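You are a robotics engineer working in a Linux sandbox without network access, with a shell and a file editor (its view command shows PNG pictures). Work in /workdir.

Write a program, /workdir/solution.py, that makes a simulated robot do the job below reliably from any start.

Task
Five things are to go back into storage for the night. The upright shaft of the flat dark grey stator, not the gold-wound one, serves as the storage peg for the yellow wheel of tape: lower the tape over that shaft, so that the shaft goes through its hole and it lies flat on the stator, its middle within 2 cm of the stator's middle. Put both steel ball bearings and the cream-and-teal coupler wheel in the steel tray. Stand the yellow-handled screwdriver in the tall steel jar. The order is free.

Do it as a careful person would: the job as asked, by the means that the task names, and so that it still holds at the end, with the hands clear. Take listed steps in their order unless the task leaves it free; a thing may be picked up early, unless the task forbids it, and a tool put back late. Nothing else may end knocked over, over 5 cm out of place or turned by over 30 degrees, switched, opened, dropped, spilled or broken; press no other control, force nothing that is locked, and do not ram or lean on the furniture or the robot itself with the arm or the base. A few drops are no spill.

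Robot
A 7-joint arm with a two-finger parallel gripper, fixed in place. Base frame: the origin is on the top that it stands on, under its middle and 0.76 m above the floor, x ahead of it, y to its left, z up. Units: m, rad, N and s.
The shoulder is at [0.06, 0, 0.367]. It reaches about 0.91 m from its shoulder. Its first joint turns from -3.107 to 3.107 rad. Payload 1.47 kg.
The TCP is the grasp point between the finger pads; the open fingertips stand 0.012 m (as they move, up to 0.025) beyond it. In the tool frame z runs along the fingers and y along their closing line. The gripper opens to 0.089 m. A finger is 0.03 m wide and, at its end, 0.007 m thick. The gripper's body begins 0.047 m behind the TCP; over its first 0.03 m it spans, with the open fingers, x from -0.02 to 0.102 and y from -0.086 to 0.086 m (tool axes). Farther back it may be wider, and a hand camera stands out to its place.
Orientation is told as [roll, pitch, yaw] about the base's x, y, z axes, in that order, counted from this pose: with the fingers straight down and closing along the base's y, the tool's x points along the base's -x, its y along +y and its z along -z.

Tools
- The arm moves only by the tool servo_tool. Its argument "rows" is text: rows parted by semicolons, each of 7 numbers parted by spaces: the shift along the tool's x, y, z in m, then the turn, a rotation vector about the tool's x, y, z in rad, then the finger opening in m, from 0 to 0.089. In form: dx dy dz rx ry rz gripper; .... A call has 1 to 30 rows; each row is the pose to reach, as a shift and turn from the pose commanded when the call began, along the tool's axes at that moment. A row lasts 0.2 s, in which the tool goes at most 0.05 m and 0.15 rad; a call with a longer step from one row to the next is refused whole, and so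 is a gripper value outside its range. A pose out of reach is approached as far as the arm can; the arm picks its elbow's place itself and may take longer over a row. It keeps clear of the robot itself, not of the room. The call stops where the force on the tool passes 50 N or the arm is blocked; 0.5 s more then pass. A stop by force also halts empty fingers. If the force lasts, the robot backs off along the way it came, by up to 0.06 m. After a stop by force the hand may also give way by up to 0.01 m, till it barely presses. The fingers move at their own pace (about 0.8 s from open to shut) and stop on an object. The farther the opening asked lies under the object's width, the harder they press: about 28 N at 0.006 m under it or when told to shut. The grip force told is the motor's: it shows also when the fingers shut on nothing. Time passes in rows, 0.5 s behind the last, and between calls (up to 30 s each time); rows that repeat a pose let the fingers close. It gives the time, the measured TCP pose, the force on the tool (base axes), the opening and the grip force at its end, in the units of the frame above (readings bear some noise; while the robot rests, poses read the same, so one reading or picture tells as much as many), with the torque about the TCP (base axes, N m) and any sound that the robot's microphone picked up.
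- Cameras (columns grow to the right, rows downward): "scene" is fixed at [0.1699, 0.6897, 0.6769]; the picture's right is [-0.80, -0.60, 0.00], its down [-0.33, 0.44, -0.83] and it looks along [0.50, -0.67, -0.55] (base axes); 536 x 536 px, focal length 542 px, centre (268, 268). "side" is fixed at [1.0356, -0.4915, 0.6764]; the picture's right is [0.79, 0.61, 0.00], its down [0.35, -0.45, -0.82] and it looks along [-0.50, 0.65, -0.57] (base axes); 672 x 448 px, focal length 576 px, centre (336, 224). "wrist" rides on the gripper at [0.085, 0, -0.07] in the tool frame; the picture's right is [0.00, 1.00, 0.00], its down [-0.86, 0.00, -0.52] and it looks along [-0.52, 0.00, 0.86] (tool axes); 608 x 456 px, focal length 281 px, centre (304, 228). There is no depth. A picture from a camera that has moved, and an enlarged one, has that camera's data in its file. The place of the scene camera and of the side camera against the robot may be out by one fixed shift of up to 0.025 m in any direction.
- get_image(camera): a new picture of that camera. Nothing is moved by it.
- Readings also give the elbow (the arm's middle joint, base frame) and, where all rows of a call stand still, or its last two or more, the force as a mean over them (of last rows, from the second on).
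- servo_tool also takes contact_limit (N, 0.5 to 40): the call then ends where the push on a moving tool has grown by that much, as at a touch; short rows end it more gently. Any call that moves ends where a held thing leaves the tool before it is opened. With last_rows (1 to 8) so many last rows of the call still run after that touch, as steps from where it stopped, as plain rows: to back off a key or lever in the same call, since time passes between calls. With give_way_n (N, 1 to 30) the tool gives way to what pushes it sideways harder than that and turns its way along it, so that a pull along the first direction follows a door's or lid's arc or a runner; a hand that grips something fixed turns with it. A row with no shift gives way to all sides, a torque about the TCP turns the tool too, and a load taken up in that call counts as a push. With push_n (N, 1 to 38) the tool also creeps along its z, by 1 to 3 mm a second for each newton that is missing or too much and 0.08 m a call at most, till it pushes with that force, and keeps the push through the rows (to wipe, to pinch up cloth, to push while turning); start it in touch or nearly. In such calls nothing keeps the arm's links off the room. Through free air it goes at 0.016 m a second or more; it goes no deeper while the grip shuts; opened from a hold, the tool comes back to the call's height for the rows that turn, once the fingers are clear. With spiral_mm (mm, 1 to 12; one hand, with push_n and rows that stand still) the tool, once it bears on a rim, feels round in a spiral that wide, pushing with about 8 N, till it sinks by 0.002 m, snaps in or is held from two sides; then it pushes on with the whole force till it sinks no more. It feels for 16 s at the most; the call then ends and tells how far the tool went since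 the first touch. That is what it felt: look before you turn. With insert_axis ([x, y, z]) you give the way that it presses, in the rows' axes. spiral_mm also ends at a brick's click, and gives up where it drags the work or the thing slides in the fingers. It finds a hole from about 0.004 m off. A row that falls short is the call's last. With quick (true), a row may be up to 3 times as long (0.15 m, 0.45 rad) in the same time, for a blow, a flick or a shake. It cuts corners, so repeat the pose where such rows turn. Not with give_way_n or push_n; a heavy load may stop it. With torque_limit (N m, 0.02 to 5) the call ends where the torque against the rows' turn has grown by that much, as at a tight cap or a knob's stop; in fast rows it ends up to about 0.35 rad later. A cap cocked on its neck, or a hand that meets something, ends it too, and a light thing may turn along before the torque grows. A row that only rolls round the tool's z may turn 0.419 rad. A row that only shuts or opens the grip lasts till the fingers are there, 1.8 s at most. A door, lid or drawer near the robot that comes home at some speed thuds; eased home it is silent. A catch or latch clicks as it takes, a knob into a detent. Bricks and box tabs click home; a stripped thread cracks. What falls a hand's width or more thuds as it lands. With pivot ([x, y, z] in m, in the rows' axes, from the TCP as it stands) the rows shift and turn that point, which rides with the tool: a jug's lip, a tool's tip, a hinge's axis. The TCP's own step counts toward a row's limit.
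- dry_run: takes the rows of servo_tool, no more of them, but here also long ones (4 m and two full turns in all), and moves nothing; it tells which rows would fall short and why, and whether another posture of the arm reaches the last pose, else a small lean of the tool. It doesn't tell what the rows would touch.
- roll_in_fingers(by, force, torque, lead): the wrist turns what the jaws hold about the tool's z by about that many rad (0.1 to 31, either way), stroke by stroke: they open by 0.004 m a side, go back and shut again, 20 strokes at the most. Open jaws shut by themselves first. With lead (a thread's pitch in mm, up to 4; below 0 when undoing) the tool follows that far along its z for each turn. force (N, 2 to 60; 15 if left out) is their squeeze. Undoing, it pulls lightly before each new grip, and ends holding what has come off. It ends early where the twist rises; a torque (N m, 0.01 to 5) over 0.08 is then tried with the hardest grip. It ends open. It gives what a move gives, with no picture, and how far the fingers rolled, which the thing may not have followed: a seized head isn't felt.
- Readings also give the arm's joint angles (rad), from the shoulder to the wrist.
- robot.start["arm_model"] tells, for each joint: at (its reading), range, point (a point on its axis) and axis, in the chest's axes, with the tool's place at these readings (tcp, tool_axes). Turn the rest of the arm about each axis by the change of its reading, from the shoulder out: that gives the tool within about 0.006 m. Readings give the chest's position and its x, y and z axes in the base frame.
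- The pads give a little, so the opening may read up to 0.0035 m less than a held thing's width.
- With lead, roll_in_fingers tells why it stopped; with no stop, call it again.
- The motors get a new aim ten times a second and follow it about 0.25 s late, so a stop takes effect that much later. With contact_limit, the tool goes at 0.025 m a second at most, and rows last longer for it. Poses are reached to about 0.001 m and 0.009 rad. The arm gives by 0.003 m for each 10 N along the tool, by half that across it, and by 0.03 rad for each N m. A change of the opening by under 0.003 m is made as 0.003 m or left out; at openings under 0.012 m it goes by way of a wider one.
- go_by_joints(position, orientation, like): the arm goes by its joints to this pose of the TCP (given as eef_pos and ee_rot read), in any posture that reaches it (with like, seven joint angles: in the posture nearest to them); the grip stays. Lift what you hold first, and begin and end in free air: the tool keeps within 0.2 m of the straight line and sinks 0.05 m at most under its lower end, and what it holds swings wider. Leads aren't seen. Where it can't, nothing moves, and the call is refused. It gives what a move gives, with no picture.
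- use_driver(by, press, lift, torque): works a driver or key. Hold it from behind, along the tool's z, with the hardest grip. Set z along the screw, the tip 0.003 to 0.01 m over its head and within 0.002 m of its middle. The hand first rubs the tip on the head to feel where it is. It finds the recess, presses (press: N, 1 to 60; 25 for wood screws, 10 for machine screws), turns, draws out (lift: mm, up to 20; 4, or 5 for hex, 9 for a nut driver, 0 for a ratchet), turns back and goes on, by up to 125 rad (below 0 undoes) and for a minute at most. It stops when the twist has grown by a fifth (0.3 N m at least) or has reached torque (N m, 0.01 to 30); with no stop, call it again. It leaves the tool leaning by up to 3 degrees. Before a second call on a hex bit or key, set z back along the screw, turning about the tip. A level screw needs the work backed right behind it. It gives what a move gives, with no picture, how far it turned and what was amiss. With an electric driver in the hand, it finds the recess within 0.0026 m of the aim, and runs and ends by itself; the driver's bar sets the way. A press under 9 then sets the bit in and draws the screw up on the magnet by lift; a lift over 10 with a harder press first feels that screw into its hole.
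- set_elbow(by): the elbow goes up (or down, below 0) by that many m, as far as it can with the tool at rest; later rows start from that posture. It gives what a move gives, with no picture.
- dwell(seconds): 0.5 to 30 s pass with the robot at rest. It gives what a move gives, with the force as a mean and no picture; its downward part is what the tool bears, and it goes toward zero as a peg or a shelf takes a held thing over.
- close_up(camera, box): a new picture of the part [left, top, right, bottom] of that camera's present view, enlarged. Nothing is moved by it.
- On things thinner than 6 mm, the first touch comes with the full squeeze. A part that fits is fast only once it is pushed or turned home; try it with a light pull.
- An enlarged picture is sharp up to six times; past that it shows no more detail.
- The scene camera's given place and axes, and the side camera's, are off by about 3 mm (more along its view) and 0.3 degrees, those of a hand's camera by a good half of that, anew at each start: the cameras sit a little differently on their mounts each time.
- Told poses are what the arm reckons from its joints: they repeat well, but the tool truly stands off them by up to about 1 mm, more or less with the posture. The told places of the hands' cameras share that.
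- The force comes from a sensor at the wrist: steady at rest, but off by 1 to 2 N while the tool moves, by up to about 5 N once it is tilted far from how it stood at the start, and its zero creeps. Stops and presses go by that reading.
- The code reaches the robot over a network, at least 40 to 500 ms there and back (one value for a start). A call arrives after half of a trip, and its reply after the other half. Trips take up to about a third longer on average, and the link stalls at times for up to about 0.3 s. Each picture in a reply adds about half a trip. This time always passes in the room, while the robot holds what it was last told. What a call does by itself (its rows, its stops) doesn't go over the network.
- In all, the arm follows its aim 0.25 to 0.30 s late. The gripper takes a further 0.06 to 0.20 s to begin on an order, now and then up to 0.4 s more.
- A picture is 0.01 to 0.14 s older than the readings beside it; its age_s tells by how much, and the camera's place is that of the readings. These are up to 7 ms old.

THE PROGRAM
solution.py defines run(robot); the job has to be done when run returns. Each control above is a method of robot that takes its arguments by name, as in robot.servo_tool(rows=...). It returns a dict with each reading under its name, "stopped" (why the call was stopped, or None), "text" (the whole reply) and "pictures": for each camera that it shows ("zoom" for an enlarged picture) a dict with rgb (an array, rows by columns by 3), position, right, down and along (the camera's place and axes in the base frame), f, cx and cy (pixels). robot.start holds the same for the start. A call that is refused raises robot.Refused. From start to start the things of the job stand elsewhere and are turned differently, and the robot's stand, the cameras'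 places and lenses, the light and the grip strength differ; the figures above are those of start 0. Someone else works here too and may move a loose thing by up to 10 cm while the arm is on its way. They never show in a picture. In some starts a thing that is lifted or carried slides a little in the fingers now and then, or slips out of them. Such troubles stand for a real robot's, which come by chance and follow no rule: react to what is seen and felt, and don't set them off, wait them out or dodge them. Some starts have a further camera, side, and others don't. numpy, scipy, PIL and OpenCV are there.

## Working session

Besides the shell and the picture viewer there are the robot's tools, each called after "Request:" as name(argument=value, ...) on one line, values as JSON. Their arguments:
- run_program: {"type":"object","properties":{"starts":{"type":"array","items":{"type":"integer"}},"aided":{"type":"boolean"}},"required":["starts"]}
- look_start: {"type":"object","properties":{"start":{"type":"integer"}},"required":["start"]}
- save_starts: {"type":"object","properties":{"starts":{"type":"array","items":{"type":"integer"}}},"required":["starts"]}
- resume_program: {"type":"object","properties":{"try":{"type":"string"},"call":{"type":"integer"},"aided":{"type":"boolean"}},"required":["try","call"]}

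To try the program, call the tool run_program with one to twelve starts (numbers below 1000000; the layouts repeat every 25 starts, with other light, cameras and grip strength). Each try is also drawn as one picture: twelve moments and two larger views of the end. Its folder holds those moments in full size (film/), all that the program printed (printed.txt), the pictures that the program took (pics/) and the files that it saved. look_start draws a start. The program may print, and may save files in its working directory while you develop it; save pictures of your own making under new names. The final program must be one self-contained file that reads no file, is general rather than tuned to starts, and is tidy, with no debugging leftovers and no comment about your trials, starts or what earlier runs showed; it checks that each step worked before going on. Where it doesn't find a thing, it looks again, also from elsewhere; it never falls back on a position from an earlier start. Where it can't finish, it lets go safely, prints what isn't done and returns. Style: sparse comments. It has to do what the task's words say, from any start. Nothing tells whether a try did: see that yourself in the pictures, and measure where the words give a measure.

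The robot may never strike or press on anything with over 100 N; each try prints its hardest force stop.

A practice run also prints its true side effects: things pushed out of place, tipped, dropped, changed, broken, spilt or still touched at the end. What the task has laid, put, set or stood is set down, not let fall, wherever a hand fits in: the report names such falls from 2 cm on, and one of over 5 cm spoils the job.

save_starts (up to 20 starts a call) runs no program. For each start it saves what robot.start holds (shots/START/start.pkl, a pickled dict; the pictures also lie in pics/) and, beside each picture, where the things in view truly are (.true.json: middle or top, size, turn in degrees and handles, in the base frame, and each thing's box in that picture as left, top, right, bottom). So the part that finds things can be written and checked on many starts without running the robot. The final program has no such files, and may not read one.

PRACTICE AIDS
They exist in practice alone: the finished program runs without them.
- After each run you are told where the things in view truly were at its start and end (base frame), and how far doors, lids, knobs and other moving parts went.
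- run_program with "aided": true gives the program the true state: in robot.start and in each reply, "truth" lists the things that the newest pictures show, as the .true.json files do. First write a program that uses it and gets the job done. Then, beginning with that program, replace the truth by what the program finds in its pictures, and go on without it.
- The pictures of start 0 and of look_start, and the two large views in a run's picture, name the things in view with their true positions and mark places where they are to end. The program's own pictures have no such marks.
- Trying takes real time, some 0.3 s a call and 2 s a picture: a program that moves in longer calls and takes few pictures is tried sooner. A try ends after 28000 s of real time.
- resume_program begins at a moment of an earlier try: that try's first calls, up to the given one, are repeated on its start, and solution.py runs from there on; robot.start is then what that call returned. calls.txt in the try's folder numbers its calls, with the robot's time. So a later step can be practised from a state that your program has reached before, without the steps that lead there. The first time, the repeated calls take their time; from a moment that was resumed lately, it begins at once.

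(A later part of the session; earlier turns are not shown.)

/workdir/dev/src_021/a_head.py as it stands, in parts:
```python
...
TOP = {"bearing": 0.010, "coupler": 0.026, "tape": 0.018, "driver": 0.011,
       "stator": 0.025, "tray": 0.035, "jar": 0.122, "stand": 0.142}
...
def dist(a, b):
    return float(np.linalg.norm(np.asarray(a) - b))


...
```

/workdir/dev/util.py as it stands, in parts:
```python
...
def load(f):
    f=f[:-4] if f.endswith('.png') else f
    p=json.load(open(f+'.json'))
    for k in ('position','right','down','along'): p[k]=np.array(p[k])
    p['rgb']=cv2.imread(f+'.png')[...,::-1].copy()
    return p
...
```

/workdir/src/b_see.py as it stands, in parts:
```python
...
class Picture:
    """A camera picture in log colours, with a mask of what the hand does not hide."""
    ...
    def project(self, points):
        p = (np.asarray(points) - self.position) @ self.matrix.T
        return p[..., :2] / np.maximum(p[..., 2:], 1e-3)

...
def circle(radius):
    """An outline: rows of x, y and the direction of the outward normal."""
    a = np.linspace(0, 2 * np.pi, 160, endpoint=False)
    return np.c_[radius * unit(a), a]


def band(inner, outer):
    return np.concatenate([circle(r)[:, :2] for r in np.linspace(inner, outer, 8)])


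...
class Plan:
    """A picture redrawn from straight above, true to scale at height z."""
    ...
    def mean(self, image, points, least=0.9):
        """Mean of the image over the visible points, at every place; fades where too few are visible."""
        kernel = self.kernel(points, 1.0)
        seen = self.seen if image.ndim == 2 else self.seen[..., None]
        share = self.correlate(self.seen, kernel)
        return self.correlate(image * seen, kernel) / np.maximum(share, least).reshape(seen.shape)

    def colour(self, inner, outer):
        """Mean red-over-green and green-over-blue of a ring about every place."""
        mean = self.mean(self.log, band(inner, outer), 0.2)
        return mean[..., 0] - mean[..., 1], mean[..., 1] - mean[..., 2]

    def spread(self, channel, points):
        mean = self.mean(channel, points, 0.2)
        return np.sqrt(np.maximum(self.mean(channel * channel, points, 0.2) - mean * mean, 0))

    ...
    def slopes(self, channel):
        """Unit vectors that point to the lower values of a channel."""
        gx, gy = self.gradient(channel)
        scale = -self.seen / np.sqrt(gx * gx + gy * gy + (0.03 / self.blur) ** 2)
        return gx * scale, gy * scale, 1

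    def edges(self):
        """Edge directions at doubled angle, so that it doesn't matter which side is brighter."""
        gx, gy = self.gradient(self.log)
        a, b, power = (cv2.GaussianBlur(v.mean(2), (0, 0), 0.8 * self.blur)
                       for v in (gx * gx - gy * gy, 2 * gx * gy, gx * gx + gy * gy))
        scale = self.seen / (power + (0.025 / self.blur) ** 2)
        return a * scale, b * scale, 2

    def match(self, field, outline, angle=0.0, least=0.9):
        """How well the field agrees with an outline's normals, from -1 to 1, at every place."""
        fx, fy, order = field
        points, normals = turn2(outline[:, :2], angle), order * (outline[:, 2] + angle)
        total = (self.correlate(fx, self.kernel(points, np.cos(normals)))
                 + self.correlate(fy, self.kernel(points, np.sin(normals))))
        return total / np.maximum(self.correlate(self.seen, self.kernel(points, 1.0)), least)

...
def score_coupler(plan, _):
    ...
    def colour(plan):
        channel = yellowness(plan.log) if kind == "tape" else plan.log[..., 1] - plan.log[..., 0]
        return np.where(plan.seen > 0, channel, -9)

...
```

View /workdir/v/a.png

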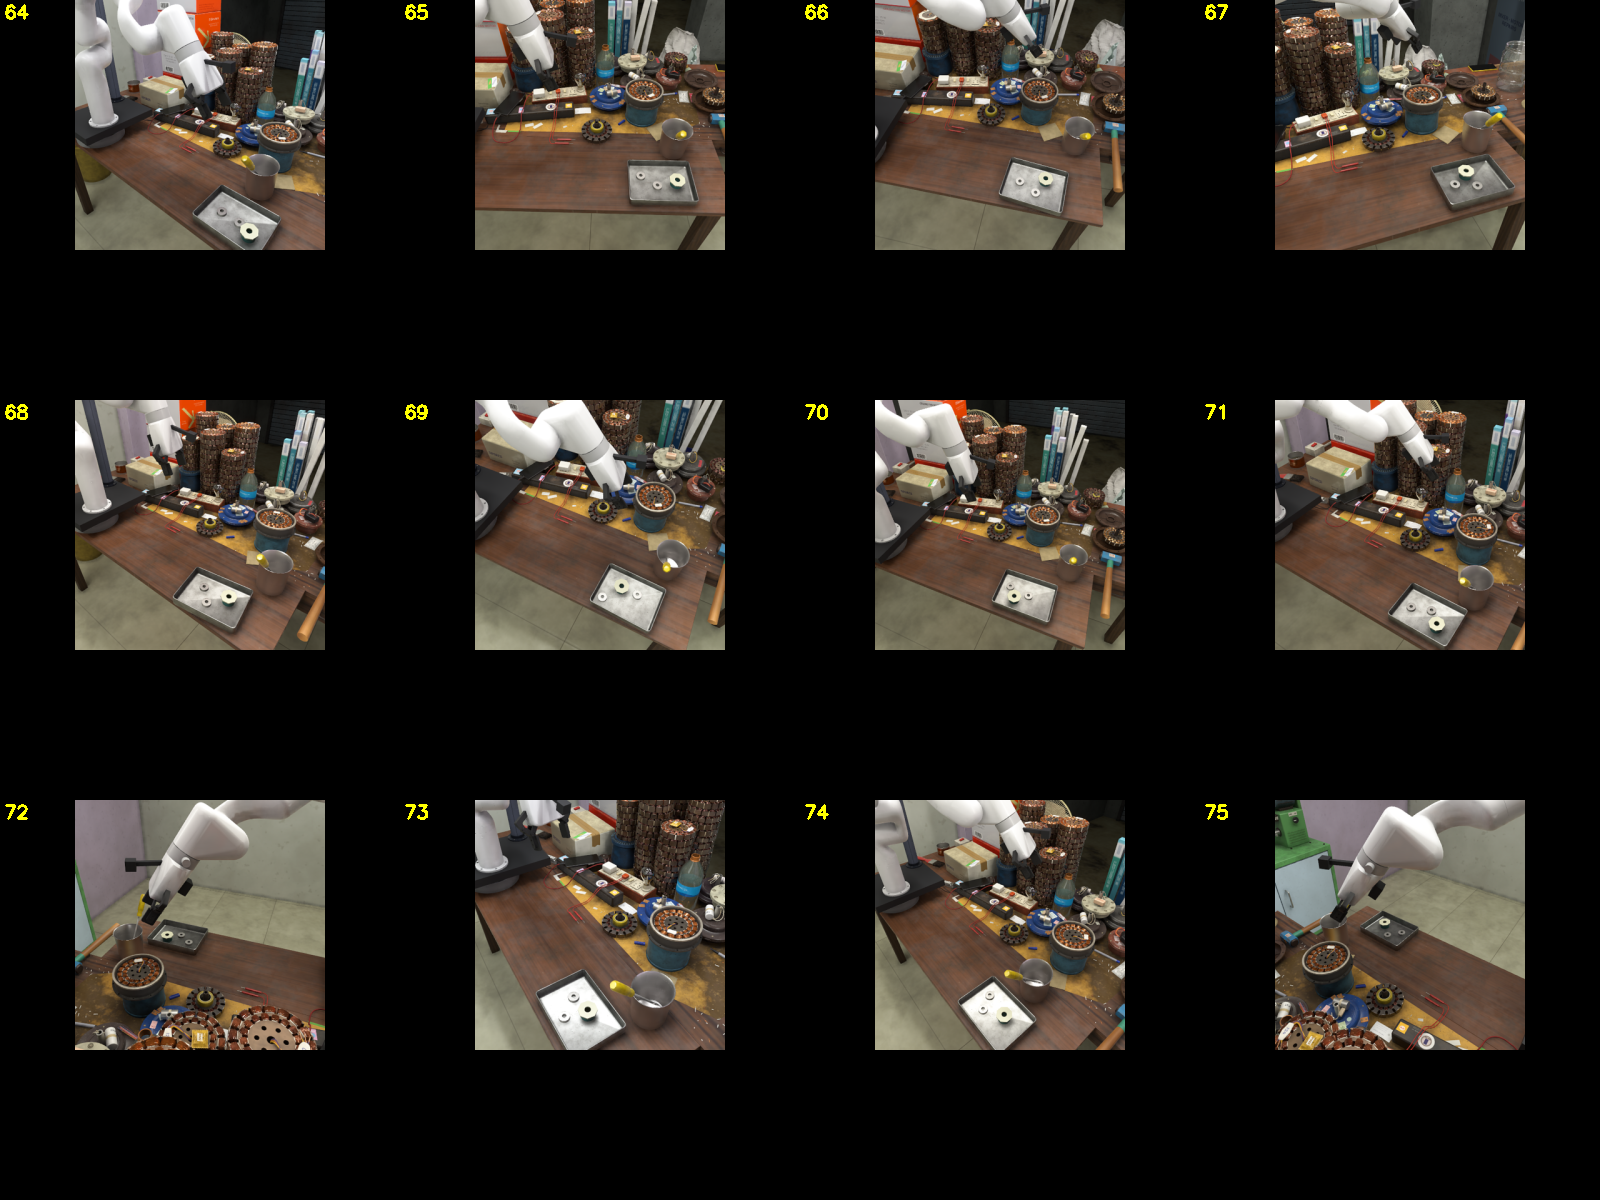

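Request:
run_program(starts=[1076,2077,3078,4079,5080,6081,7082,8083,9084,10085,11086,12087])

```text
start 1076: the program ran to its end; ended at 208 s after 109 calls; force stops 0; side effects: none; picture: runs/024_start1076/film.png
truly, at the start (base frame, m): insulating tape roll middle [0.657, 0.151, 0.009], turned -172.0 degrees; half-stripped stator middle [0.49, 0.284, 0.013], turned 8.0 degrees; ball bearing middle [0.56, 0.085, 0.005], turned -15.0 degrees; steel parts tray middle [0.753, 0.003, 0.018], turned 97.0 degrees; ball bearing middle [0.488, 0.16, 0.005], turned -80.0 degrees; mixer coupler middle [0.541, -0.049, 0.013], turned -163.0 degrees; yellow screwdriver middle [0.333, 0.036, 0.008], turned 70.0 degrees; steel mixer jar middle [0.837, 0.182, 0.061], turned -169.0 degrees; blue pipe stand middle [0.685, 0.338, 0.048], turned 0.0 degrees
truly, at the end (base frame, m): insulating tape roll middle [0.491, 0.285, 0.034], turned 178.0 degrees; half-stripped stator middle [0.49, 0.284, 0.013], turned 8.0 degrees; ball bearing middle [0.739, 0.03, 0.009], turned -22.0 degrees; steel parts tray middle [0.753, 0.003, 0.018], turned 97.0 degrees; ball bearing middle [0.705, -0.023, 0.009], turned -73.0 degrees; mixer coupler middle [0.799, -0.008, 0.017], turned -157.0 degrees; yellow screwdriver middle [0.833, 0.141, 0.113], turned 86.0 degrees; steel mixer jar middle [0.837, 0.182, 0.061], turned -169.0 degrees; blue pipe stand middle [0.685, 0.338, 0.048], turned 0.0 degrees; stator shaft middle [0.49, 0.284, 0.046], slid to 0.0 (shut 0.0, open 0.01); test probe middle [0.366, 0.168, 0.003], turned 90.0 degrees; test probe middle [0.373, 0.188, 0.003], turned 90.0 degrees; 128 mm rewound stator middle [0.685, 0.344, 0.131], turned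 0.0 degrees; rotor shell middle [0.685, 0.344, 0.12], turned 0.0 degrees; test lead middle [0.319, 0.298, 0.03]; test lead middle [0.31, 0.288, 0.028]
truly, parts that move: stator shaft slides from 0 (shut) to 10 (open) mm: 0 at the start, 0 to 0 on the way, 0 at the end; blue motor shaft turns from 0 (shut) to 360 (open) degrees: -0 at the start, -0 to -0 on the way, -0 at the end; brown motor shaft turns from 0 (shut) to 360 (open) degrees: -0 at the start, -0 to -0 on the way, -0 at the end

start 2077: the program ran to its end; ended at 191 s after 95 calls; force stops 0; side effects: none; picture: runs/024_start2077/film.png
truly, at the start (base frame, m): insulating tape roll middle [0.726, 0.201, 0.009], turned -160.0 degrees; half-stripped stator middle [0.598, 0.187, 0.013], turned 93.0 degrees; ball bearing middle [0.371, 0.154, 0.005], turned -41.0 degrees; steel parts tray middle [0.839, -0.028, 0.018], turned 108.0 degrees; ball bearing middle [0.466, 0.129, 0.005], turned -78.0 degrees; mixer coupler middle [0.624, 0.043, 0.013], turned -172.0 degrees; yellow screwdriver middle [0.433, 0.036, 0.008], turned 70.0 degrees; steel mixer jar middle [0.84, 0.148, 0.062], turned 0.0 degrees; blue pipe stand middle [0.785, 0.338, 0.048], turned 0.0 degrees; 130 mm rewound stator middle [0.384, 0.58, 0.338], turned 0.0 degrees; 130 mm old stator middle [0.383, 0.581, 0.287], turned 10.0 degrees; 130 mm old stator middle [0.383, 0.58, 0.262], turned -133.0 degrees; split pin packet middle [0.5, 0.574, 0.278], turned 20.0 degrees; 130 mm burnt stator middle [0.382, 0.58, 0.237], turned 94.0 degrees; 124 mm rewound stator middle [0.515, 0.576, 0.263], turned 0.0 degrees; 110 mm eight-pole stator middle [0.248, 0.563, 0.289], turned 0.0 degrees
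truly, at the end (base frame, m): insulating tape roll middle [0.599, 0.186, 0.034], turned -160.0 degrees; half-stripped stator middle [0.598, 0.187, 0.013], turned 93.0 degrees; ball bearing middle [0.833, -0.056, 0.009], turned -73.0 degrees; steel parts tray middle [0.839, -0.028, 0.018], turned 108.0 degrees; ball bearing middle [0.781, -0.021, 0.009], turned -82.0 degrees; mixer coupler middle [0.879, -0.005, 0.017], turned -157.0 degrees; yellow screwdriver middle [0.836, 0.106, 0.113], turned 45.0 degrees; steel mixer jar middle [0.84, 0.148, 0.062], turned 0.0 degrees; blue pipe stand middle [0.785, 0.338, 0.048], turned 0.0 degrees; stator shaft middle [0.598, 0.187, 0.046], slid to -0.0 (shut 0.0, open 0.01); test probe middle [0.466, 0.168, 0.003], turned 90.0 degrees; test probe middle [0.473, 0.188, 0.003], turned 90.0 degrees; test lead middle [0.41, 0.288, 0.028]; test lead middle [0.419, 0.298, 0.03]; slot paper offcut middle [0.341, 0.268, 0.0], its own corners [[0.33, 0.248, 0.0], [0.362, 0.276, 0.0], [0.351, 0.288, 0.0], [0.32, 0.26, 0.0]], 100% lying open; sound bar power key middle [0.323, 0.341, 0.05], slid to -0.0 (shut 0.0, open 0.002)
truly, parts that move: sound bar power key slides from 0 (shut) to 2 (open) mm: -0 at the start, -0 to -0 on the way, -0 at the end; stator shaft slides from 0 (shut) to 10 (open) mm: 0 at the start, 0 to 0 on the way, -0 at the end; blue motor shaft turns from 0 (shut) to 360 (open) degrees: -0 at the start, -0 to -0 on the way, -0 at the end

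start 3078: the program ran to its end; ended at 228 s after 108 calls; force stops 0; side effects: none; picture: runs/024_start3078/film.png
truly, at the start (base frame, m): insulating tape roll middle [0.624, 0.155, 0.009], turned -84.0 degrees; half-stripped stator middle [0.49, 0.284, 0.013], turned 8.0 degrees; ball bearing middle [0.622, 0.234, 0.005], turned -167.0 degrees; steel parts tray middle [0.72, -0.01, 0.018], turned 90.0 degrees; ball bearing middle [0.498, 0.173, 0.005], turned 172.0 degrees; mixer coupler middle [0.561, 0.052, 0.013], turned 49.0 degrees; yellow screwdriver middle [0.333, 0.036, 0.008], turned 70.0 degrees; steel mixer jar middle [0.863, 0.151, 0.061], turned -160.0 degrees; blue pipe stand middle [0.685, 0.338, 0.048], turned 0.0 degrees; stator shaft middle [0.49, 0.284, 0.046], slid to 0.0 (shut 0.0, open 0.01); test probe middle [0.366, 0.168, 0.003], turned 90.0 degrees; test probe middle [0.373, 0.188, 0.003], turned 90.0 degrees; test lead middle [0.319, 0.298, 0.03]; test lead middle [0.31, 0.288, 0.028]; 128 mm rewound stator middle [0.685, 0.344, 0.131], turned 0.0 degrees; rotor shell middle [0.685, 0.344, 0.12], turned 0.0 degrees
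truly, at the end (base frame, m): insulating tape roll middle [0.492, 0.285, 0.034], turned -62.0 degrees; half-stripped stator middle [0.49, 0.284, 0.013], turned 8.0 degrees; ball bearing middle [0.667, 0.017, 0.009], turned -170.0 degrees; steel parts tray middle [0.72, -0.01, 0.018], turned 90.0 degrees; ball bearing middle [0.706, -0.033, 0.009], turned 176.0 degrees; mixer coupler middle [0.765, 0.003, 0.017], turned 50.0 degrees; yellow screwdriver middle [0.86, 0.111, 0.113], turned 123.0 degrees; steel mixer jar middle [0.863, 0.151, 0.061], turned -160.0 degrees; blue pipe stand middle [0.685, 0.338, 0.048], turned 0.0 degrees; 128 mm rewound stator middle [0.685, 0.344, 0.131], turned 0.0 degrees; rotor shell middle [0.685, 0.344, 0.12], turned 0.0 degrees; blue motor shaft middle [0.549, 0.415, 0.077], turned to -0.0 degrees (shut 0.0, open 360.0); 124 mm rewound stator middle [0.415, 0.576, 0.263], turned 0.0 degrees; stator shaft middle [0.49, 0.284, 0.046], slid to 0.0 (shut 0.0, open 0.01); brown motor shaft middle [0.666, 0.535, 0.08], turned to -0.0 degrees (shut 0.0, open 360.0); 124 mm burnt stator middle [0.414, 0.576, 0.237], turned -17.0 degrees
truly, parts that move: stator shaft slides from 0 (shut) to 10 (open) mm: 0 at the start, 0 to 0 on the way, 0 at the end; blue motor shaft turns from 0 (shut) to 360 (open) degrees: -0 at the start, -0 to -0 on the way, -0 at the end; brown motor shaft turns from 0 (shut) to 360 (open) degrees: -0 at the start, -0 to -0 on the way, -0 at the end

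start 4079: the program ran to its end; ended at 290 s after 140 calls; force stops 0; side effects: none; picture: runs/024_start4079/film.png
truly, at the start (base frame, m): insulating tape roll middle [0.643, 0.187, 0.009], turned -1.0 degrees; half-stripped stator middle [0.49, 0.284, 0.013], turned 8.0 degrees; ball bearing middle [0.606, 0.062, 0.005], turned 65.0 degrees; steel parts tray middle [0.781, -0.011, 0.018], turned 89.0 degrees; ball bearing middle [0.402, 0.129, 0.005], turned 40.0 degrees; mixer coupler middle [0.585, -0.064, 0.013], turned -6.0 degrees; yellow screwdriver middle [0.333, 0.036, 0.008], turned 70.0 degrees; steel mixer jar middle [0.868, 0.17, 0.061], turned -127.0 degrees; blue pipe stand middle [0.726, 0.356, 0.048], turned -82.0 degrees; split pin packet middle [0.4, 0.574, 0.278], turned 20.0 degrees; 124 mm rewound stator middle [0.415, 0.576, 0.263], turned 0.0 degrees; 124 mm burnt stator middle [0.414, 0.576, 0.237], turned -17.0 degrees; 130 mm rewound stator middle [0.284, 0.58, 0.338], turned 0.0 degrees; 130 mm burnt stator middle [0.284, 0.58, 0.312], turned 46.0 degrees; 124 mm old stator middle [0.413, 0.573, 0.212], turned -167.0 degrees; test bulb middle [0.41, 0.464, 0.1], turned 12.0 degrees
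truly, at the end (base frame, m): insulating tape roll middle [0.49, 0.285, 0.034], turned -1.0 degrees; half-stripped stator middle [0.49, 0.284, 0.013], turned 8.0 degrees; ball bearing middle [0.716, -0.009, 0.009], turned 67.0 degrees; steel parts tray middle [0.781, -0.011, 0.018], turned 89.0 degrees; ball bearing middle [0.782, -0.035, 0.009], turned -5.0 degrees; mixer coupler middle [0.772, 0.021, 0.017], turned -44.0 degrees; yellow screwdriver middle [0.863, 0.13, 0.113], turned 89.0 degrees; steel mixer jar middle [0.868, 0.17, 0.061], turned -127.0 degrees; blue pipe stand middle [0.726, 0.356, 0.048], turned -82.0 degrees; 128 mm rewound stator middle [0.732, 0.357, 0.131], turned -82.0 degrees; rotor shell middle [0.732, 0.357, 0.12], turned -82.0 degrees; blue motor shaft middle [0.549, 0.415, 0.077], turned to -0.0 degrees (shut 0.0, open 360.0); 124 mm rewound stator middle [0.415, 0.576, 0.263], turned 0.0 degrees; stator shaft middle [0.49, 0.284, 0.046], slid to -0.0 (shut 0.0, open 0.01); split pin packet middle [0.4, 0.574, 0.278], turned 20.0 degrees; brown motor shaft middle [0.666, 0.535, 0.08], turned to -0.0 degrees (shut 0.0, open 360.0)
truly, parts that move: stator shaft slides from 0 (shut) to 10 (open) mm: 0 at the start, 0 to 0 on the way, -0 at the end; blue motor shaft turns from 0 (shut) to 360 (open) degrees: -0 at the start, -0 to -0 on the way, -0 at the end; brown motor shaft turns from 0 (shut) to 360 (open) degrees: -0 at the start, -0 to -0 on the way, -0 at the end
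Setback with a ball bearing: stopped in row 2: the held thing left the tool; the commanded pose is now the measured one.
Setback with a ball bearing: stopped in row 7: the held thing left the tool; the commanded pose is now the measured one.

start 5080: the program ran to its end; ended at 237 s after 114 calls; force stops 0; side effects: none; picture: runs/024_start5080/film.png
truly, at the start (base frame, m): insulating tape roll middle [0.521, 0.116, 0.009], turned -66.0 degrees; half-stripped stator middle [0.49, 0.284, 0.013], turned 8.0 degrees; ball bearing middle [0.642, 0.231, 0.005], turned 87.0 degrees; steel parts tray middle [0.72, -0.01, 0.018], turned 90.0 degrees; ball bearing middle [0.455, 0.145, 0.005], turned -8.0 degrees; mixer coupler middle [0.488, -0.081, 0.013], turned -47.0 degrees; yellow screwdriver middle [0.333, 0.036, 0.008], turned 70.0 degrees; steel mixer jar middle [0.845, 0.175, 0.061], turned -82.0 degrees; blue pipe stand middle [0.685, 0.338, 0.048], turned 0.0 degrees
truly, at the end (base frame, m): insulating tape roll middle [0.491, 0.283, 0.034], turned -41.0 degrees; half-stripped stator middle [0.49, 0.284, 0.013], turned 8.0 degrees; ball bearing middle [0.665, -0.034, 0.009], turned 91.0 degrees; steel parts tray middle [0.72, -0.01, 0.018], turned 90.0 degrees; ball bearing middle [0.705, 0.017, 0.009], turned -15.0 degrees; mixer coupler middle [0.764, -0.028, 0.017], turned -77.0 degrees; yellow screwdriver middle [0.842, 0.136, 0.113], turned 89.0 degrees; steel mixer jar middle [0.845, 0.175, 0.061], turned -82.0 degrees; blue pipe stand middle [0.685, 0.338, 0.048], turned 0.0 degrees; 128 mm rewound stator middle [0.685, 0.344, 0.131], turned 0.0 degrees; rotor shell middle [0.685, 0.344, 0.12], turned 0.0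 degrees; blue motor shaft middle [0.549, 0.415, 0.077], turned to -0.0 degrees (shut 0.0, open 360.0); 124 mm rewound stator middle [0.415, 0.576, 0.263], turned 0.0 degrees; stator shaft middle [0.49, 0.284, 0.046], slid to -0.0 (shut 0.0, open 0.01); brown motor shaft middle [0.666, 0.535, 0.08], turned to -0.0 degrees (shut 0.0, open 360.0); split pin packet middle [0.4, 0.574, 0.278], turned 20.0 degrees
truly, parts that move: stator shaft slides from 0 (shut) to 10 (open) mm: 0 at the start, 0 to 0 on the way, -0 at the end; blue motor shaft turns from 0 (shut) to 360 (open) degrees: -0 at the start, -0 to -0 on the way, -0 at the end; brown motor shaft turns from 0 (shut) to 360 (open) degrees: -0 at the start, -0 to -0 on the way, -0 at the end

start 6081: the program ran to its end; ended at 223 s after 109 calls; force stops 0; side effects: none; picture: runs/024_start6081/film.png
truly, at the start (base frame, m): insulating tape roll middle [0.619, 0.151, 0.009], turned -9.0 degrees; half-stripped stator middle [0.54, 0.284, 0.013], turned 8.0 degrees; ball bearing middle [0.493, -0.071, 0.005], turned 132.0 degrees; steel parts tray middle [0.77, -0.01, 0.018], turned 90.0 degrees; ball bearing middle [0.591, -0.009, 0.005], turned -102.0 degrees; mixer coupler middle [0.563, 0.057, 0.013], turned 4.0 degrees; yellow screwdriver middle [0.383, 0.036, 0.008], turned 70.0 degrees; steel mixer jar middle [0.89, 0.18, 0.061], turned 12.0 degrees; blue pipe stand middle [0.735, 0.338, 0.048], turned 0.0 degrees
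truly, at the end (base frame, m): insulating tape roll middle [0.541, 0.283, 0.034], turned 11.0 degrees; half-stripped stator middle [0.54, 0.284, 0.013], turned 8.0 degrees; ball bearing middle [0.719, -0.034, 0.009], turned 133.0 degrees; steel parts tray middle [0.77, -0.01, 0.018], turned 90.0 degrees; ball bearing middle [0.759, 0.015, 0.009], turned -109.0 degrees; mixer coupler middle [0.817, -0.029, 0.017], turned -25.0 degrees; yellow screwdriver middle [0.885, 0.139, 0.112], turned 46.0 degrees; steel mixer jar middle [0.89, 0.18, 0.061], turned 12.0 degrees; blue pipe stand middle [0.735, 0.338, 0.048], turned 0.0 degrees; 128 mm rewound stator middle [0.735, 0.344, 0.131], turned 0.0 degrees; rotor shell middle [0.735, 0.344, 0.12], turned 0.0 degrees; blue motor shaft middle [0.599, 0.415, 0.077], turned to -0.0 degrees (shut 0.0, open 360.0); stator shaft middle [0.54, 0.284, 0.046], slid to 0.0 (shut 0.0, open 0.01); 124 mm rewound stator middle [0.465, 0.576, 0.263], turned 0.0 degrees; split pin packet middle [0.45, 0.574, 0.278], turned 20.0 degrees; 124 mm burnt stator middle [0.464, 0.576, 0.237], turned -17.0 degrees
truly, parts that move: stator shaft slides from 0 (shut) to 10 (open) mm: 0 at the start, 0 to 0 on the way, 0 at the end; blue motor shaft turns from 0 (shut) to 360 (open) degrees: -0 at the start, -0 to -0 on the way, -0 at the end

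start 7082: the program ran to its end; ended at 192 s after 97 calls; force stops 0; side effects: none; picture: runs/024_start7082/film.png
truly, at the start (base frame, m): insulating tape roll middle [0.732, 0.211, 0.009], turned 163.0 degrees; half-stripped stator middle [0.591, 0.252, 0.013], turned 84.0 degrees; ball bearing middle [0.362, 0.213, 0.005], turned 148.0 degrees; steel parts tray middle [0.825, -0.041, 0.018], turned -94.0 degrees; ball bearing middle [0.633, -0.042, 0.005], turned 67.0 degrees; mixer coupler middle [0.727, 0.122, 0.013], turned -62.0 degrees; yellow screwdriver middle [0.433, 0.036, 0.008], turned 70.0 degrees; steel mixer jar middle [0.924, 0.165, 0.061], turned 66.0 degrees; blue pipe stand middle [0.86, 0.342, 0.049], turned 89.0 degrees; 130 mm rewound stator middle [0.384, 0.58, 0.338], turned 0.0 degrees; 130 mm burnt stator middle [0.384, 0.58, 0.312], turned 46.0 degrees; 110 mm eight-pole stator middle [0.248, 0.563, 0.289], turned 0.0 degrees; 130 mm old stator middle [0.383, 0.581, 0.287], turned 10.0 degrees; 110 mm old stator middle [0.248, 0.562, 0.262], turned 29.0 degrees; 130 mm old stator middle [0.383, 0.58, 0.262], turned -133.0 degrees; 110 mm old stator middle [0.248, 0.564, 0.237], turned -113.0 degrees
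truly, at the end (base frame, m): insulating tape roll middle [0.593, 0.251, 0.034], turned 164.0 degrees; half-stripped stator middle [0.591, 0.252, 0.013], turned 84.0 degrees; ball bearing middle [0.811, -0.018, 0.009], turned 109.0 degrees; steel parts tray middle [0.825, -0.041, 0.018], turned -94.0 degrees; ball bearing middle [0.758, -0.052, 0.009], turned 68.0 degrees; mixer coupler middle [0.858, -0.065, 0.017], turned -72.0 degrees; yellow screwdriver middle [0.92, 0.126, 0.113], turned 81.0 degrees; steel mixer jar middle [0.924, 0.165, 0.061], turned 66.0 degrees; blue pipe stand middle [0.86, 0.342, 0.049], turned 89.0 degrees; 128 mm rewound stator middle [0.854, 0.343, 0.132], turned 89.0 degrees; rotor shell middle [0.854, 0.343, 0.121], turned 89.0 degrees; corrugated card pad middle [0.856, 0.246, 0.001], turned 0.0 degrees; marker cap middle [0.698, 0.291, 0.006], turned -45.0 degrees; stator shaft middle [0.591, 0.252, 0.046], slid to 0.0 (shut 0.0, open 0.01); blue motor shaft middle [0.649, 0.415, 0.077], turned to -0.0 degrees (shut 0.0, open 360.0); ceiling fan motor middle [0.642, 0.431, 0.028], turned 0.0 degrees
truly, parts that move: stator shaft slides from 0 (shut) to 10 (open) mm: 0 at the start, 0 to 0 on the way, 0 at the end; sound bar power key slides from 0 (shut) to 2 (open) mm: -0 at the start, -0 to -0 on the way, -0 at the end; blue motor shaft turns from 0 (shut) to 360 (open) degrees: -0 at the start, -0 to -0 on the way, -0 at the end

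start 8083: the program ran to its end; ended at 232 s after 110 calls; force stops 0; side effects: none; picture: runs/024_start8083/film.png
truly, at the start (base frame, m): insulating tape roll middle [0.609, -0.292, 0.009], turned -46.0 degrees; half-stripped stator middle [0.547, -0.145, 0.013], turned -37.0 degrees; ball bearing middle [0.353, -0.353, 0.005], turned -107.0 degrees; steel parts tray middle [0.468, -0.51, 0.018], turned 136.0 degrees; ball bearing middle [0.33, -0.447, 0.005], turned 3.0 degrees; mixer coupler middle [0.483, -0.268, 0.013], turned 47.0 degrees; yellow screwdriver middle [0.261, -0.21, 0.008], turned 25.0 degrees; steel mixer jar middle [0.588, -0.657, 0.061], turned -149.0 degrees; blue pipe stand middle [0.723, -0.245, 0.048], turned -45.0 degrees
truly, at the end (base frame, m): insulating tape roll middle [0.547, -0.147, 0.034], turned -46.0 degrees; half-stripped stator middle [0.547, -0.145, 0.013], turned -37.0 degrees; ball bearing middle [0.459, -0.483, 0.009], turned -106.0 degrees; steel parts tray middle [0.468, -0.51, 0.018], turned 136.0 degrees; ball bearing middle [0.413, -0.529, 0.009], turned 5.0 degrees; mixer coupler middle [0.522, -0.498, 0.017], turned 38.0 degrees; yellow screwdriver middle [0.551, -0.671, 0.113], turned 26.0 degrees; steel mixer jar middle [0.588, -0.657, 0.061], turned -149.0 degrees; blue pipe stand middle [0.723, -0.245, 0.048], turned -45.0 degrees; stator shaft middle [0.547, -0.145, 0.046], slid to 0.0 (shut 0.0, open 0.01); test bulb middle [0.618, 0.039, 0.1], turned -33.0 degrees; test lead middle [0.436, -0.015, 0.03]; test lead middle [0.423, -0.016, 0.028]; split pin packet middle [0.689, 0.123, 0.278], turned -25.0 degrees; 124 mm rewound stator middle [0.701, 0.114, 0.263],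 turned -45.0 degrees; test probe middle [0.397, -0.131, 0.003], turned 45.0 degrees
truly, parts that move: stator shaft slides from 0 (shut) to 10 (open) mm: 0 at the start, 0 to 0 on the way, 0 at the end; blue motor shaft turns from 0 (shut) to 360 (open) degrees: -0 at the start, -0 to -0 on the way, -0 at the end; brown motor shaft turns from 0 (shut) to 360 (open) degrees: -0 at the start, -0 to -0 on the way, -0 at the end

start 9084: the program ran to its end; ended at 480 s after 237 calls; force stops 0; side effects: none; picture: runs/024_start9084/film.png
truly, at the start (base frame, m): insulating tape roll middle [0.737, 0.161, 0.009], turned -102.0 degrees; half-stripped stator middle [0.59, 0.284, 0.013], turned 8.0 degrees; ball bearing middle [0.63, 0.013, 0.005], turned -24.0 degrees; steel parts tray middle [0.82, -0.01, 0.018], turned 90.0 degrees; ball bearing middle [0.33, 0.182, 0.005], turned -102.0 degrees; mixer coupler middle [0.636, -0.064, 0.013], turned 61.0 degrees; yellow screwdriver middle [0.433, 0.036, 0.008], turned 70.0 degrees; steel mixer jar middle [0.84, 0.148, 0.062], turned 0.0 degrees; blue pipe stand middle [0.785, 0.338, 0.048], turned 0.0 degrees; 110 mm eight-pole stator middle [0.248, 0.563, 0.289], turned 0.0 degrees; 110 mm old stator middle [0.248, 0.562, 0.262], turned 29.0 degrees; 130 mm rewound stator middle [0.384, 0.58, 0.338], turned 0.0 degrees; 130 mm burnt stator middle [0.384, 0.58, 0.312], turned 46.0 degrees; sound bar power key middle [0.323, 0.341, 0.05], slid to -0.0 (shut 0.0, open 0.002); 130 mm old stator middle [0.383, 0.581, 0.287], turned 10.0 degrees; 110 mm old stator middle [0.248, 0.564, 0.237], turned -113.0 degrees
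truly, at the end (base frame, m): insulating tape roll middle [0.587, 0.284, 0.034], turned -110.0 degrees; half-stripped stator middle [0.59, 0.284, 0.013], turned 8.0 degrees; ball bearing middle [0.803, -0.031, 0.009], turned -32.0 degrees; steel parts tray middle [0.82, -0.01, 0.018], turned 90.0 degrees; ball bearing middle [0.756, 0.017, 0.009], turned -40.0 degrees; mixer coupler middle [0.636, -0.064, 0.013], turned 61.0 degrees; yellow screwdriver middle [0.827, 0.107, 0.111], turned 122.0 degrees; steel mixer jar middle [0.84, 0.148, 0.062], turned 0.0 degrees; blue pipe stand middle [0.785, 0.338, 0.048], turned 0.0 degrees; stator shaft middle [0.59, 0.284, 0.046], slid to 0.0 (shut 0.0, open 0.01); test probe middle [0.466, 0.168, 0.003], turned 90.0 degrees; 128 mm rewound stator middle [0.785, 0.344, 0.131], turned 0.0 degrees; test probe middle [0.473, 0.188, 0.003], turned 90.0 degrees; rotor shell middle [0.785, 0.344, 0.12], turned 0.0 degrees; marker cap middle [0.698, 0.291, 0.006], turned -45.0 degrees; corrugated card pad middle [0.856, 0.246, 0.001], turned 0.0 degrees
truly, parts that move: sound bar power key slides from 0 (shut) to 2 (open) mm: -0 at the start, -0 to -0 on the way, -0 at the end; stator shaft slides from 0 (shut) to 10 (open) mm: 0 at the start, 0 to 0 on the way, 0 at the end; blue motor shaft turns from 0 (shut) to 360 (open) degrees: -0 at the start, -0 to -0 on the way, -0 at the end
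Setback with a ball bearing: stopped in row 1: the held thing left the tool; the commanded pose is now the measured one.
Setback with a ball bearing: it is not in the fingers.
Not done: the coupler was not seen at its place at the tray.

start 10085: the program ran to its end; ended at 351 s after 153 calls; force stops 0; side effects: none; picture: runs/024_start10085/film.png
truly, at the start (base frame, m): insulating tape roll middle [0.628, 0.173, 0.009], turned 106.0 degrees; half-stripped stator middle [0.49, 0.284, 0.013], turned 8.0 degrees; ball bearing middle [0.408, -0.062, 0.005], turned 38.0 degrees; steel parts tray middle [0.839, 0.004, 0.018], turned -91.0 degrees; ball bearing middle [0.363, 0.127, 0.005], turned -125.0 degrees; mixer coupler middle [0.518, -0.014, 0.013], turned -158.0 degrees; yellow screwdriver middle [0.333, 0.036, 0.008], turned 70.0 degrees; steel mixer jar middle [0.869, 0.174, 0.061], turned 53.0 degrees; blue pipe stand middle [0.685, 0.338, 0.048], turned 0.0 degrees; test lead middle [0.31, 0.288, 0.028]; test lead middle [0.319, 0.298, 0.03]; test probe middle [0.366, 0.168, 0.003], turned 90.0 degrees; test probe middle [0.373, 0.188, 0.003], turned 90.0 degrees; stator shaft middle [0.49, 0.284, 0.046], slid to 0.0 (shut 0.0, open 0.01); sound bar power key middle [0.223, 0.341, 0.05], slid to -0.0 (shut 0.0, open 0.002); 130 mm rewound stator middle [0.284, 0.58, 0.338], turned 0.0 degrees
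truly, at the end (base frame, m): insulating tape roll middle [0.491, 0.286, 0.034], turned 128.0 degrees; half-stripped stator middle [0.49, 0.284, 0.013], turned 8.0 degrees; ball bearing middle [0.781, 0.029, 0.009], turned -19.0 degrees; steel parts tray middle [0.839, 0.004, 0.018], turned -91.0 degrees; ball bearing middle [0.834, -0.02, 0.009], turned -153.0 degrees; mixer coupler middle [0.9, 0.023, 0.026], turned -114.0 degrees; yellow screwdriver middle [0.865, 0.134, 0.112], turned 94.0 degrees; steel mixer jar middle [0.869, 0.174, 0.061], turned 53.0 degrees; blue pipe stand middle [0.685, 0.338, 0.048], turned 0.0 degrees; 128 mm rewound stator middle [0.685, 0.344, 0.131], turned 0.0 degrees; rotor shell middle [0.685, 0.344, 0.12], turned 0.0 degrees; blue motor shaft middle [0.549, 0.415, 0.077], turned to -0.0 degrees (shut 0.0, open 360.0); 124 mm rewound stator middle [0.415, 0.576, 0.263], turned 0.0 degrees; brown motor shaft middle [0.666, 0.535, 0.08], turned to -0.0 degrees (shut 0.0, open 360.0); stator shaft middle [0.49, 0.284, 0.046], slid to 0.0 (shut 0.0, open 0.01); 124 mm burnt stator middle [0.414, 0.576, 0.237], turned -17.0 degrees
truly, parts that move: stator shaft slides from 0 (shut) to 10 (open) mm: 0 at the start, 0 to 0 on the way, 0 at the end; sound bar power key slides from 0 (shut) to 2 (open) mm: -0 at the start, -0 to -0 on the way, -0 at the end; blue motor shaft turns from 0 (shut) to 360 (open) degrees: -0 at the start, -0 to -0 on the way, -0 at the end; brown motor shaft turns from 0 (shut) to 360 (open) degrees: -0 at the start, -0 to -0 on the way, -0 at the end
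Setback with a ball bearing: stopped in row 9: the held thing left the tool; the commanded pose is now the measured one.
Setback with the coupler: stopped in row 6: the held thing left the tool; the commanded pose is now the measured one.

start 11086: the program ran to its end; ended at 285 s after 107 calls; force stops 0; side effects: none; picture: runs/024_start11086/film.png
truly, at the start (base frame, m): insulating tape roll middle [0.671, 0.127, 0.009], turned 94.0 degrees; half-stripped stator middle [0.59, 0.284, 0.013], turned 8.0 degrees; ball bearing middle [0.37, 0.133, 0.005], turned -174.0 degrees; steel parts tray middle [0.82, -0.01, 0.018], turned 90.0 degrees; ball bearing middle [0.538, -0.083, 0.005], turned -125.0 degrees; mixer coupler middle [0.649, 0.045, 0.013], turned 104.0 degrees; yellow screwdriver middle [0.433, 0.036, 0.008], turned 70.0 degrees; steel mixer jar middle [0.804, 0.138, 0.061], turned 1.0 degrees; blue pipe stand middle [0.785, 0.338, 0.048], turned 0.0 degrees
truly, at the end (base frame, m): insulating tape roll middle [0.589, 0.284, 0.034], turned 93.0 degrees; half-stripped stator middle [0.59, 0.284, 0.013], turned 8.0 degrees; ball bearing middle [0.783, 0.015, 0.009], turned -177.0 degrees; steel parts tray middle [0.82, -0.01, 0.018], turned 90.0 degrees; ball bearing middle [0.756, -0.034, 0.009], turned -71.0 degrees; mixer coupler middle [0.836, -0.03, 0.017], turned 65.0 degrees; yellow screwdriver middle [0.802, 0.098, 0.113], turned 41.0 degrees; steel mixer jar middle [0.804, 0.138, 0.061], turned 1.0 degrees; blue pipe stand middle [0.785, 0.338, 0.048], turned 0.0 degrees; 128 mm rewound stator middle [0.785, 0.344, 0.131], turned 0.0 degrees; rotor shell middle [0.785, 0.344, 0.12], turned 0.0 degrees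; blue motor shaft middle [0.649, 0.415, 0.077], turned to -0.0 degrees (shut 0.0, open 360.0); stator shaft middle [0.59, 0.284, 0.046], slid to 0.0 (shut 0.0, open 0.01); 124 mm rewound stator middle [0.515, 0.576, 0.263], turned 0.0 degrees; split pin packet middle [0.5, 0.574, 0.278], turned 20.0 degrees; test bulb middle [0.51, 0.464, 0.1], turned 12.0 degrees
truly, parts that move: stator shaft slides from 0 (shut) to 10 (open) mm: 0 at the start, 0 to 0 on the way, 0 at the end; sound bar power key slides from 0 (shut) to 2 (open) mm: -0 at the start, -0 to -0 on the way, -0 at the end; blue motor shaft turns from 0 (shut) to 360 (open) degrees: -0 at the start, -0 to -0 on the way, -0 at the end

start 12087: the program ran to its end; ended at 263 s after 129 calls; force stops 0; side effects: none; picture: runs/024_start12087/film.png
truly, at the start (base frame, m): insulating tape roll middle [0.261, -0.423, 0.009], turned -134.0 degrees; half-stripped stator middle [0.477, -0.145, 0.013], turned -37.0 degrees; ball bearing middle [0.487, -0.324, 0.005], turned 47.0 degrees; steel parts tray middle [0.412, -0.514, 0.018], turned -120.0 degrees; ball bearing middle [0.272, -0.044, 0.005], turned -148.0 degrees; mixer coupler middle [0.192, -0.378, 0.013], turned -49.0 degrees; yellow screwdriver middle [0.191, -0.21, 0.008], turned 25.0 degrees; steel mixer jar middle [0.683, -0.491, 0.061], turned -55.0 degrees; blue pipe stand middle [0.653, -0.245, 0.048], turned -45.0 degrees; stator shaft middle [0.477, -0.145, 0.046], slid to 0.0 (shut 0.0, open 0.01); 128 mm rewound stator middle [0.657, -0.241, 0.131], turned -45.0 degrees; rotor shell middle [0.657, -0.241, 0.12], turned -45.0 degrees; test probe middle [0.326, -0.131, 0.003], turned 45.0 degrees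; test probe middle [0.307, -0.14, 0.003], turned 45.0 degrees; blue motor shaft middle [0.611, -0.094, 0.077], turned to -0.0 degrees (shut 0.0, open 360.0); marker cap middle [0.558, -0.217, 0.006], turned -90.0 degrees
truly, at the end (base frame, m): insulating tape roll middle [0.48, -0.146, 0.034], turned -135.0 degrees; half-stripped stator middle [0.477, -0.145, 0.013], turned -37.0 degrees; ball bearing middle [0.382, -0.467, 0.009], turned 37.0 degrees; steel parts tray middle [0.412, -0.514, 0.018], turned -120.0 degrees; ball bearing middle [0.433, -0.507, 0.009], turned -151.0 degrees; mixer coupler middle [0.362, -0.515, 0.017], turned -71.0 degrees; yellow screwdriver middle [0.646, -0.509, 0.114], turned 30.0 degrees; steel mixer jar middle [0.683, -0.491, 0.061], turned -55.0 degrees; blue pipe stand middle [0.653, -0.245, 0.048], turned -45.0 degrees; stator shaft middle [0.477, -0.145, 0.046], slid to 0.0 (shut 0.0, open 0.01); test bulb middle [0.547, 0.039, 0.1], turned -33.0 degrees; 128 mm rewound stator middle [0.657, -0.241, 0.131], turned -45.0 degrees; blue motor shaft middle [0.611, -0.094, 0.077], turned to -0.0 degrees (shut 0.0, open 360.0); split pin packet middle [0.618, 0.123, 0.278], turned -25.0 degrees; 124 mm rewound stator middle [0.63, 0.114, 0.263], turned -45.0 degrees; rotor shell middle [0.657, -0.241, 0.12], turned -45.0 degrees
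truly, parts that move: stator shaft slides from 0 (shut) to 10 (open) mm: 0 at the start, 0 to 0 on the way, 0 at the end; blue motor shaft turns from 0 (shut) to 360 (open) degrees: -0 at the start, -0 to -0 on the way, -0 at the end; sound bar power key slides from 0 (shut) to 2 (open) mm: -0 at the start, -0 to -0 on the way, -0 at the end; brown motor shaft turns from 0 (shut) to 360 (open) degrees: -0 at the start, -0 to -0 on the way, -0 at the end
Setback with a ball bearing: it is not in the fingers.
```

```bash
cd /workdir; cp solution.py dev/final_024.py; ls runs/024_start9084/pics | head -20; ls runs/024_start9084/pics | wc -l; cat runs/024_start9084/pics/$(ls runs/024_start9084/pics | grep json | sed -n 4p) | head -c 700; echo; cd dev; cat > ua.py <<'EOF'
# pictures of unaided runs
from lg import *
import json
def upics(run,cam='wrist'):
    for f in sorted(glob.glob(f'/workdir/runs/{run}/pics/*{cam}.png')):
        d=json.load(open(f[:-4]+'.json')); d['rgb']=cv2.imread(f)[...,::-1].copy(); yield f.split('/')[-1],d
EOF
```

```text
000_scene.json
000_scene.png
000_side.json
000_side.png
000_wrist.json
000_wrist.png
004_wrist.json
004_wrist.png
007_wrist.json
007_wrist.png
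009_wrist.json
009_wrist.png
011_wrist.json
011_wrist.png
014_wrist.json
014_wrist.png
016_wrist.json
016_wrist.png
019_wrist.json
019_wrist.png
194
{"position": [0.5281, 0.1164, 0.4521], "right": [0.2429, -0.97, -0.0009], "down": [-0.9404, -0.2358, 0.2451], "along": [-0.238, -0.0587, -0.9695], "f": 281.2, "cx": 304.0, "cy": 228.0, "age_s": 0.042}
```

```bash
cd /workdir/dev; cat > t16.py <<'EOF'
from ua import *
run,kind=sys.argv[1],sys.argv[2]; xy=np.array([float(sys.argv[3]),float(sys.argv[4])]); ims=[]
for name,d in list(upics(run))[1:13]:
    P=Picture(d); c=np.r_[xy,TOP[kind]]
    uv=P.project(c); r=0.05*P.focal/dist(c,P.position)
    o=cv2.warpAffine(d['rgb'][...,::-1],np.array([[r/120,0,uv[0]-r],[0,r/120,uv[1]-r]]),(240,240),flags=cv2.WARP_INVERSE_MAP|cv2.INTER_CUBIC); cv2.putText(o,name[:3],(3,14),0,0.5,(0,0,255),1); ims.append(o)
    plan=Plan(P,TOP[kind],xy,0.04,0.0015); sl=plan.slopes(plan.log[...,1])
    rim=np.maximum(plan.match(sl,circle(0.0253)),1.15*plan.match(plan.edges(),circle(0.0253))); hole=-plan.match(sl,circle(0.0087))
    red,green=plan.colour(0.012,0.021); sp=plan.spread(plan.log[...,1],band(0.012,0.021)); s=next(score_coupler(plan,0))
    i=np.unravel_index(np.minimum(rim,hole).argmax(),rim.shape)
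    print(name,'rim %.2f hole %.2f red %.3f green %.3f spread %.3f score %.2f'%(rim[i],hole[i],red[i],green[i],sp[i],s.max()),np.exp(plan.mean(plan.log,band(0.012,0.021),0.2)[i])-12)
cv2.imwrite('../v/a.png',np.vstack([np.hstack(ims[i:i+6]) for i in (0,6)]))
EOF
python3 t16.py 024_start9084 coupler 0.636 -0.064
```

```text
004_wrist.png rim 1.06 hole 0.99 red -0.165 green 0.053 spread 0.010 score 0.55 [196.73587 234.13586 221.4869 ]
007_wrist.png rim 0.32 hole 0.52 red -0.084 green -0.016 spread 0.374 score 0.14 [20.415478 23.259705 23.841785]
009_wrist.png rim 0.89 hole 0.91 red -0.161 green 0.044 spread 0.150 score 0.47 [206.24539 244.26407 233.20094]
011_wrist.png rim 1.07 hole 0.99 red -0.165 green 0.057 spread 0.010 score 0.55 [186.37878 221.88815 208.93207]
014_wrist.png rim 1.06 hole 0.99 red -0.159 green 0.057 spread 0.038 score 0.61 [172.1162  203.80843 191.93416]
016_wrist.png rim 1.07 hole 0.99 red -0.159 green 0.054 spread 0.020 score 0.60 [181.2208  214.50827 202.5071 ]
019_wrist.png rim 0.68 hole 0.95 red -0.157 green 0.039 spread 0.125 score 0.45 [165.93129 196.18718 188.15552]
021_wrist.png rim 0.48 hole 0.55 red -0.170 green -0.072 spread 0.307 score 0.07 [35.322327 44.091972 48.27756 ]
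024_wrist.png rim 1.02 hole 0.99 red -0.163 green 0.062 spread 0.011 score 0.57 [199.109   236.5563  221.56584]
026_wrist.png rim 0.68 hole 0.79 red -0.161 green 0.061 spread 0.016 score 0.40 [189.41441 224.7028  210.66443]
029_wrist.png rim 1.07 hole 0.99 red -0.158 green 0.057 spread 0.056 score 0.61 [166.46184 197.0892  185.5711 ]
031_wrist.png rim 0.29 hole 0.38 red -0.105 green -0.019 spread 0.412 score 0.15 [19.95627  23.507336 24.19854 ]
```

View /workdir/v/a.png

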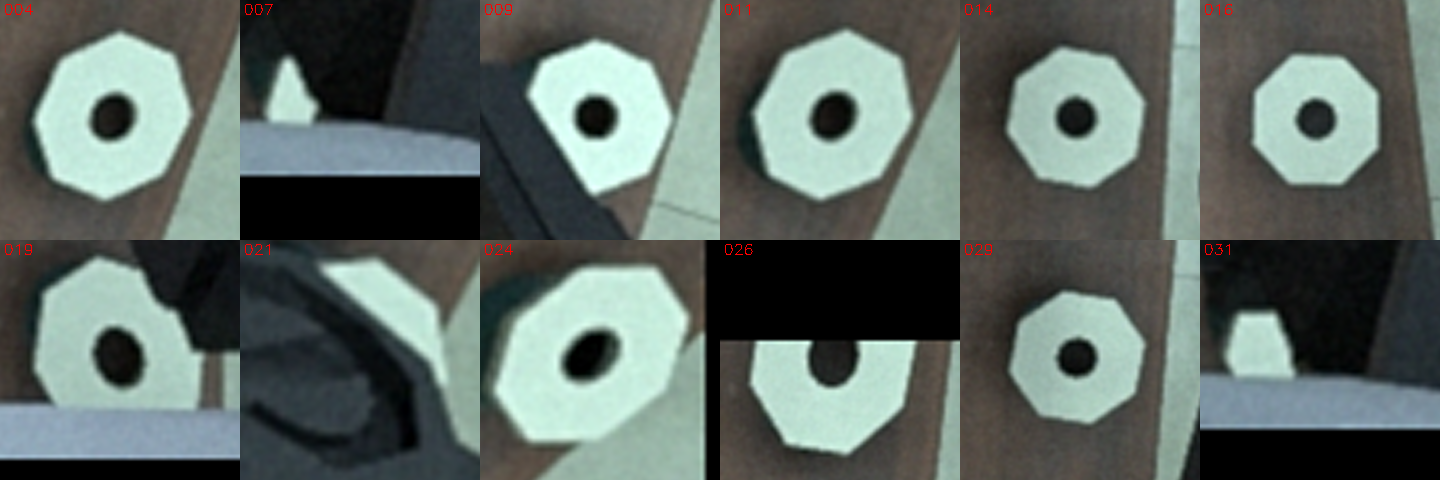

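```bash
cd /workdir; ls shots | wc -l; python3 - <<'EOF'
import cv2,numpy as np
fs=['runs/024_start9084/pics/004_wrist.png','runs/024_start9084/pics/000_wrist.png','runs/024_start8083/pics/004_wrist.png','runs/024_start1076/pics/004_wrist.png']
ims=[cv2.imread(f) for f in fs]
cv2.imwrite('v/a.png',np.vstack([np.hstack(ims[:2]),np.hstack(ims[2:])]))
EOF
```

```text
40
```

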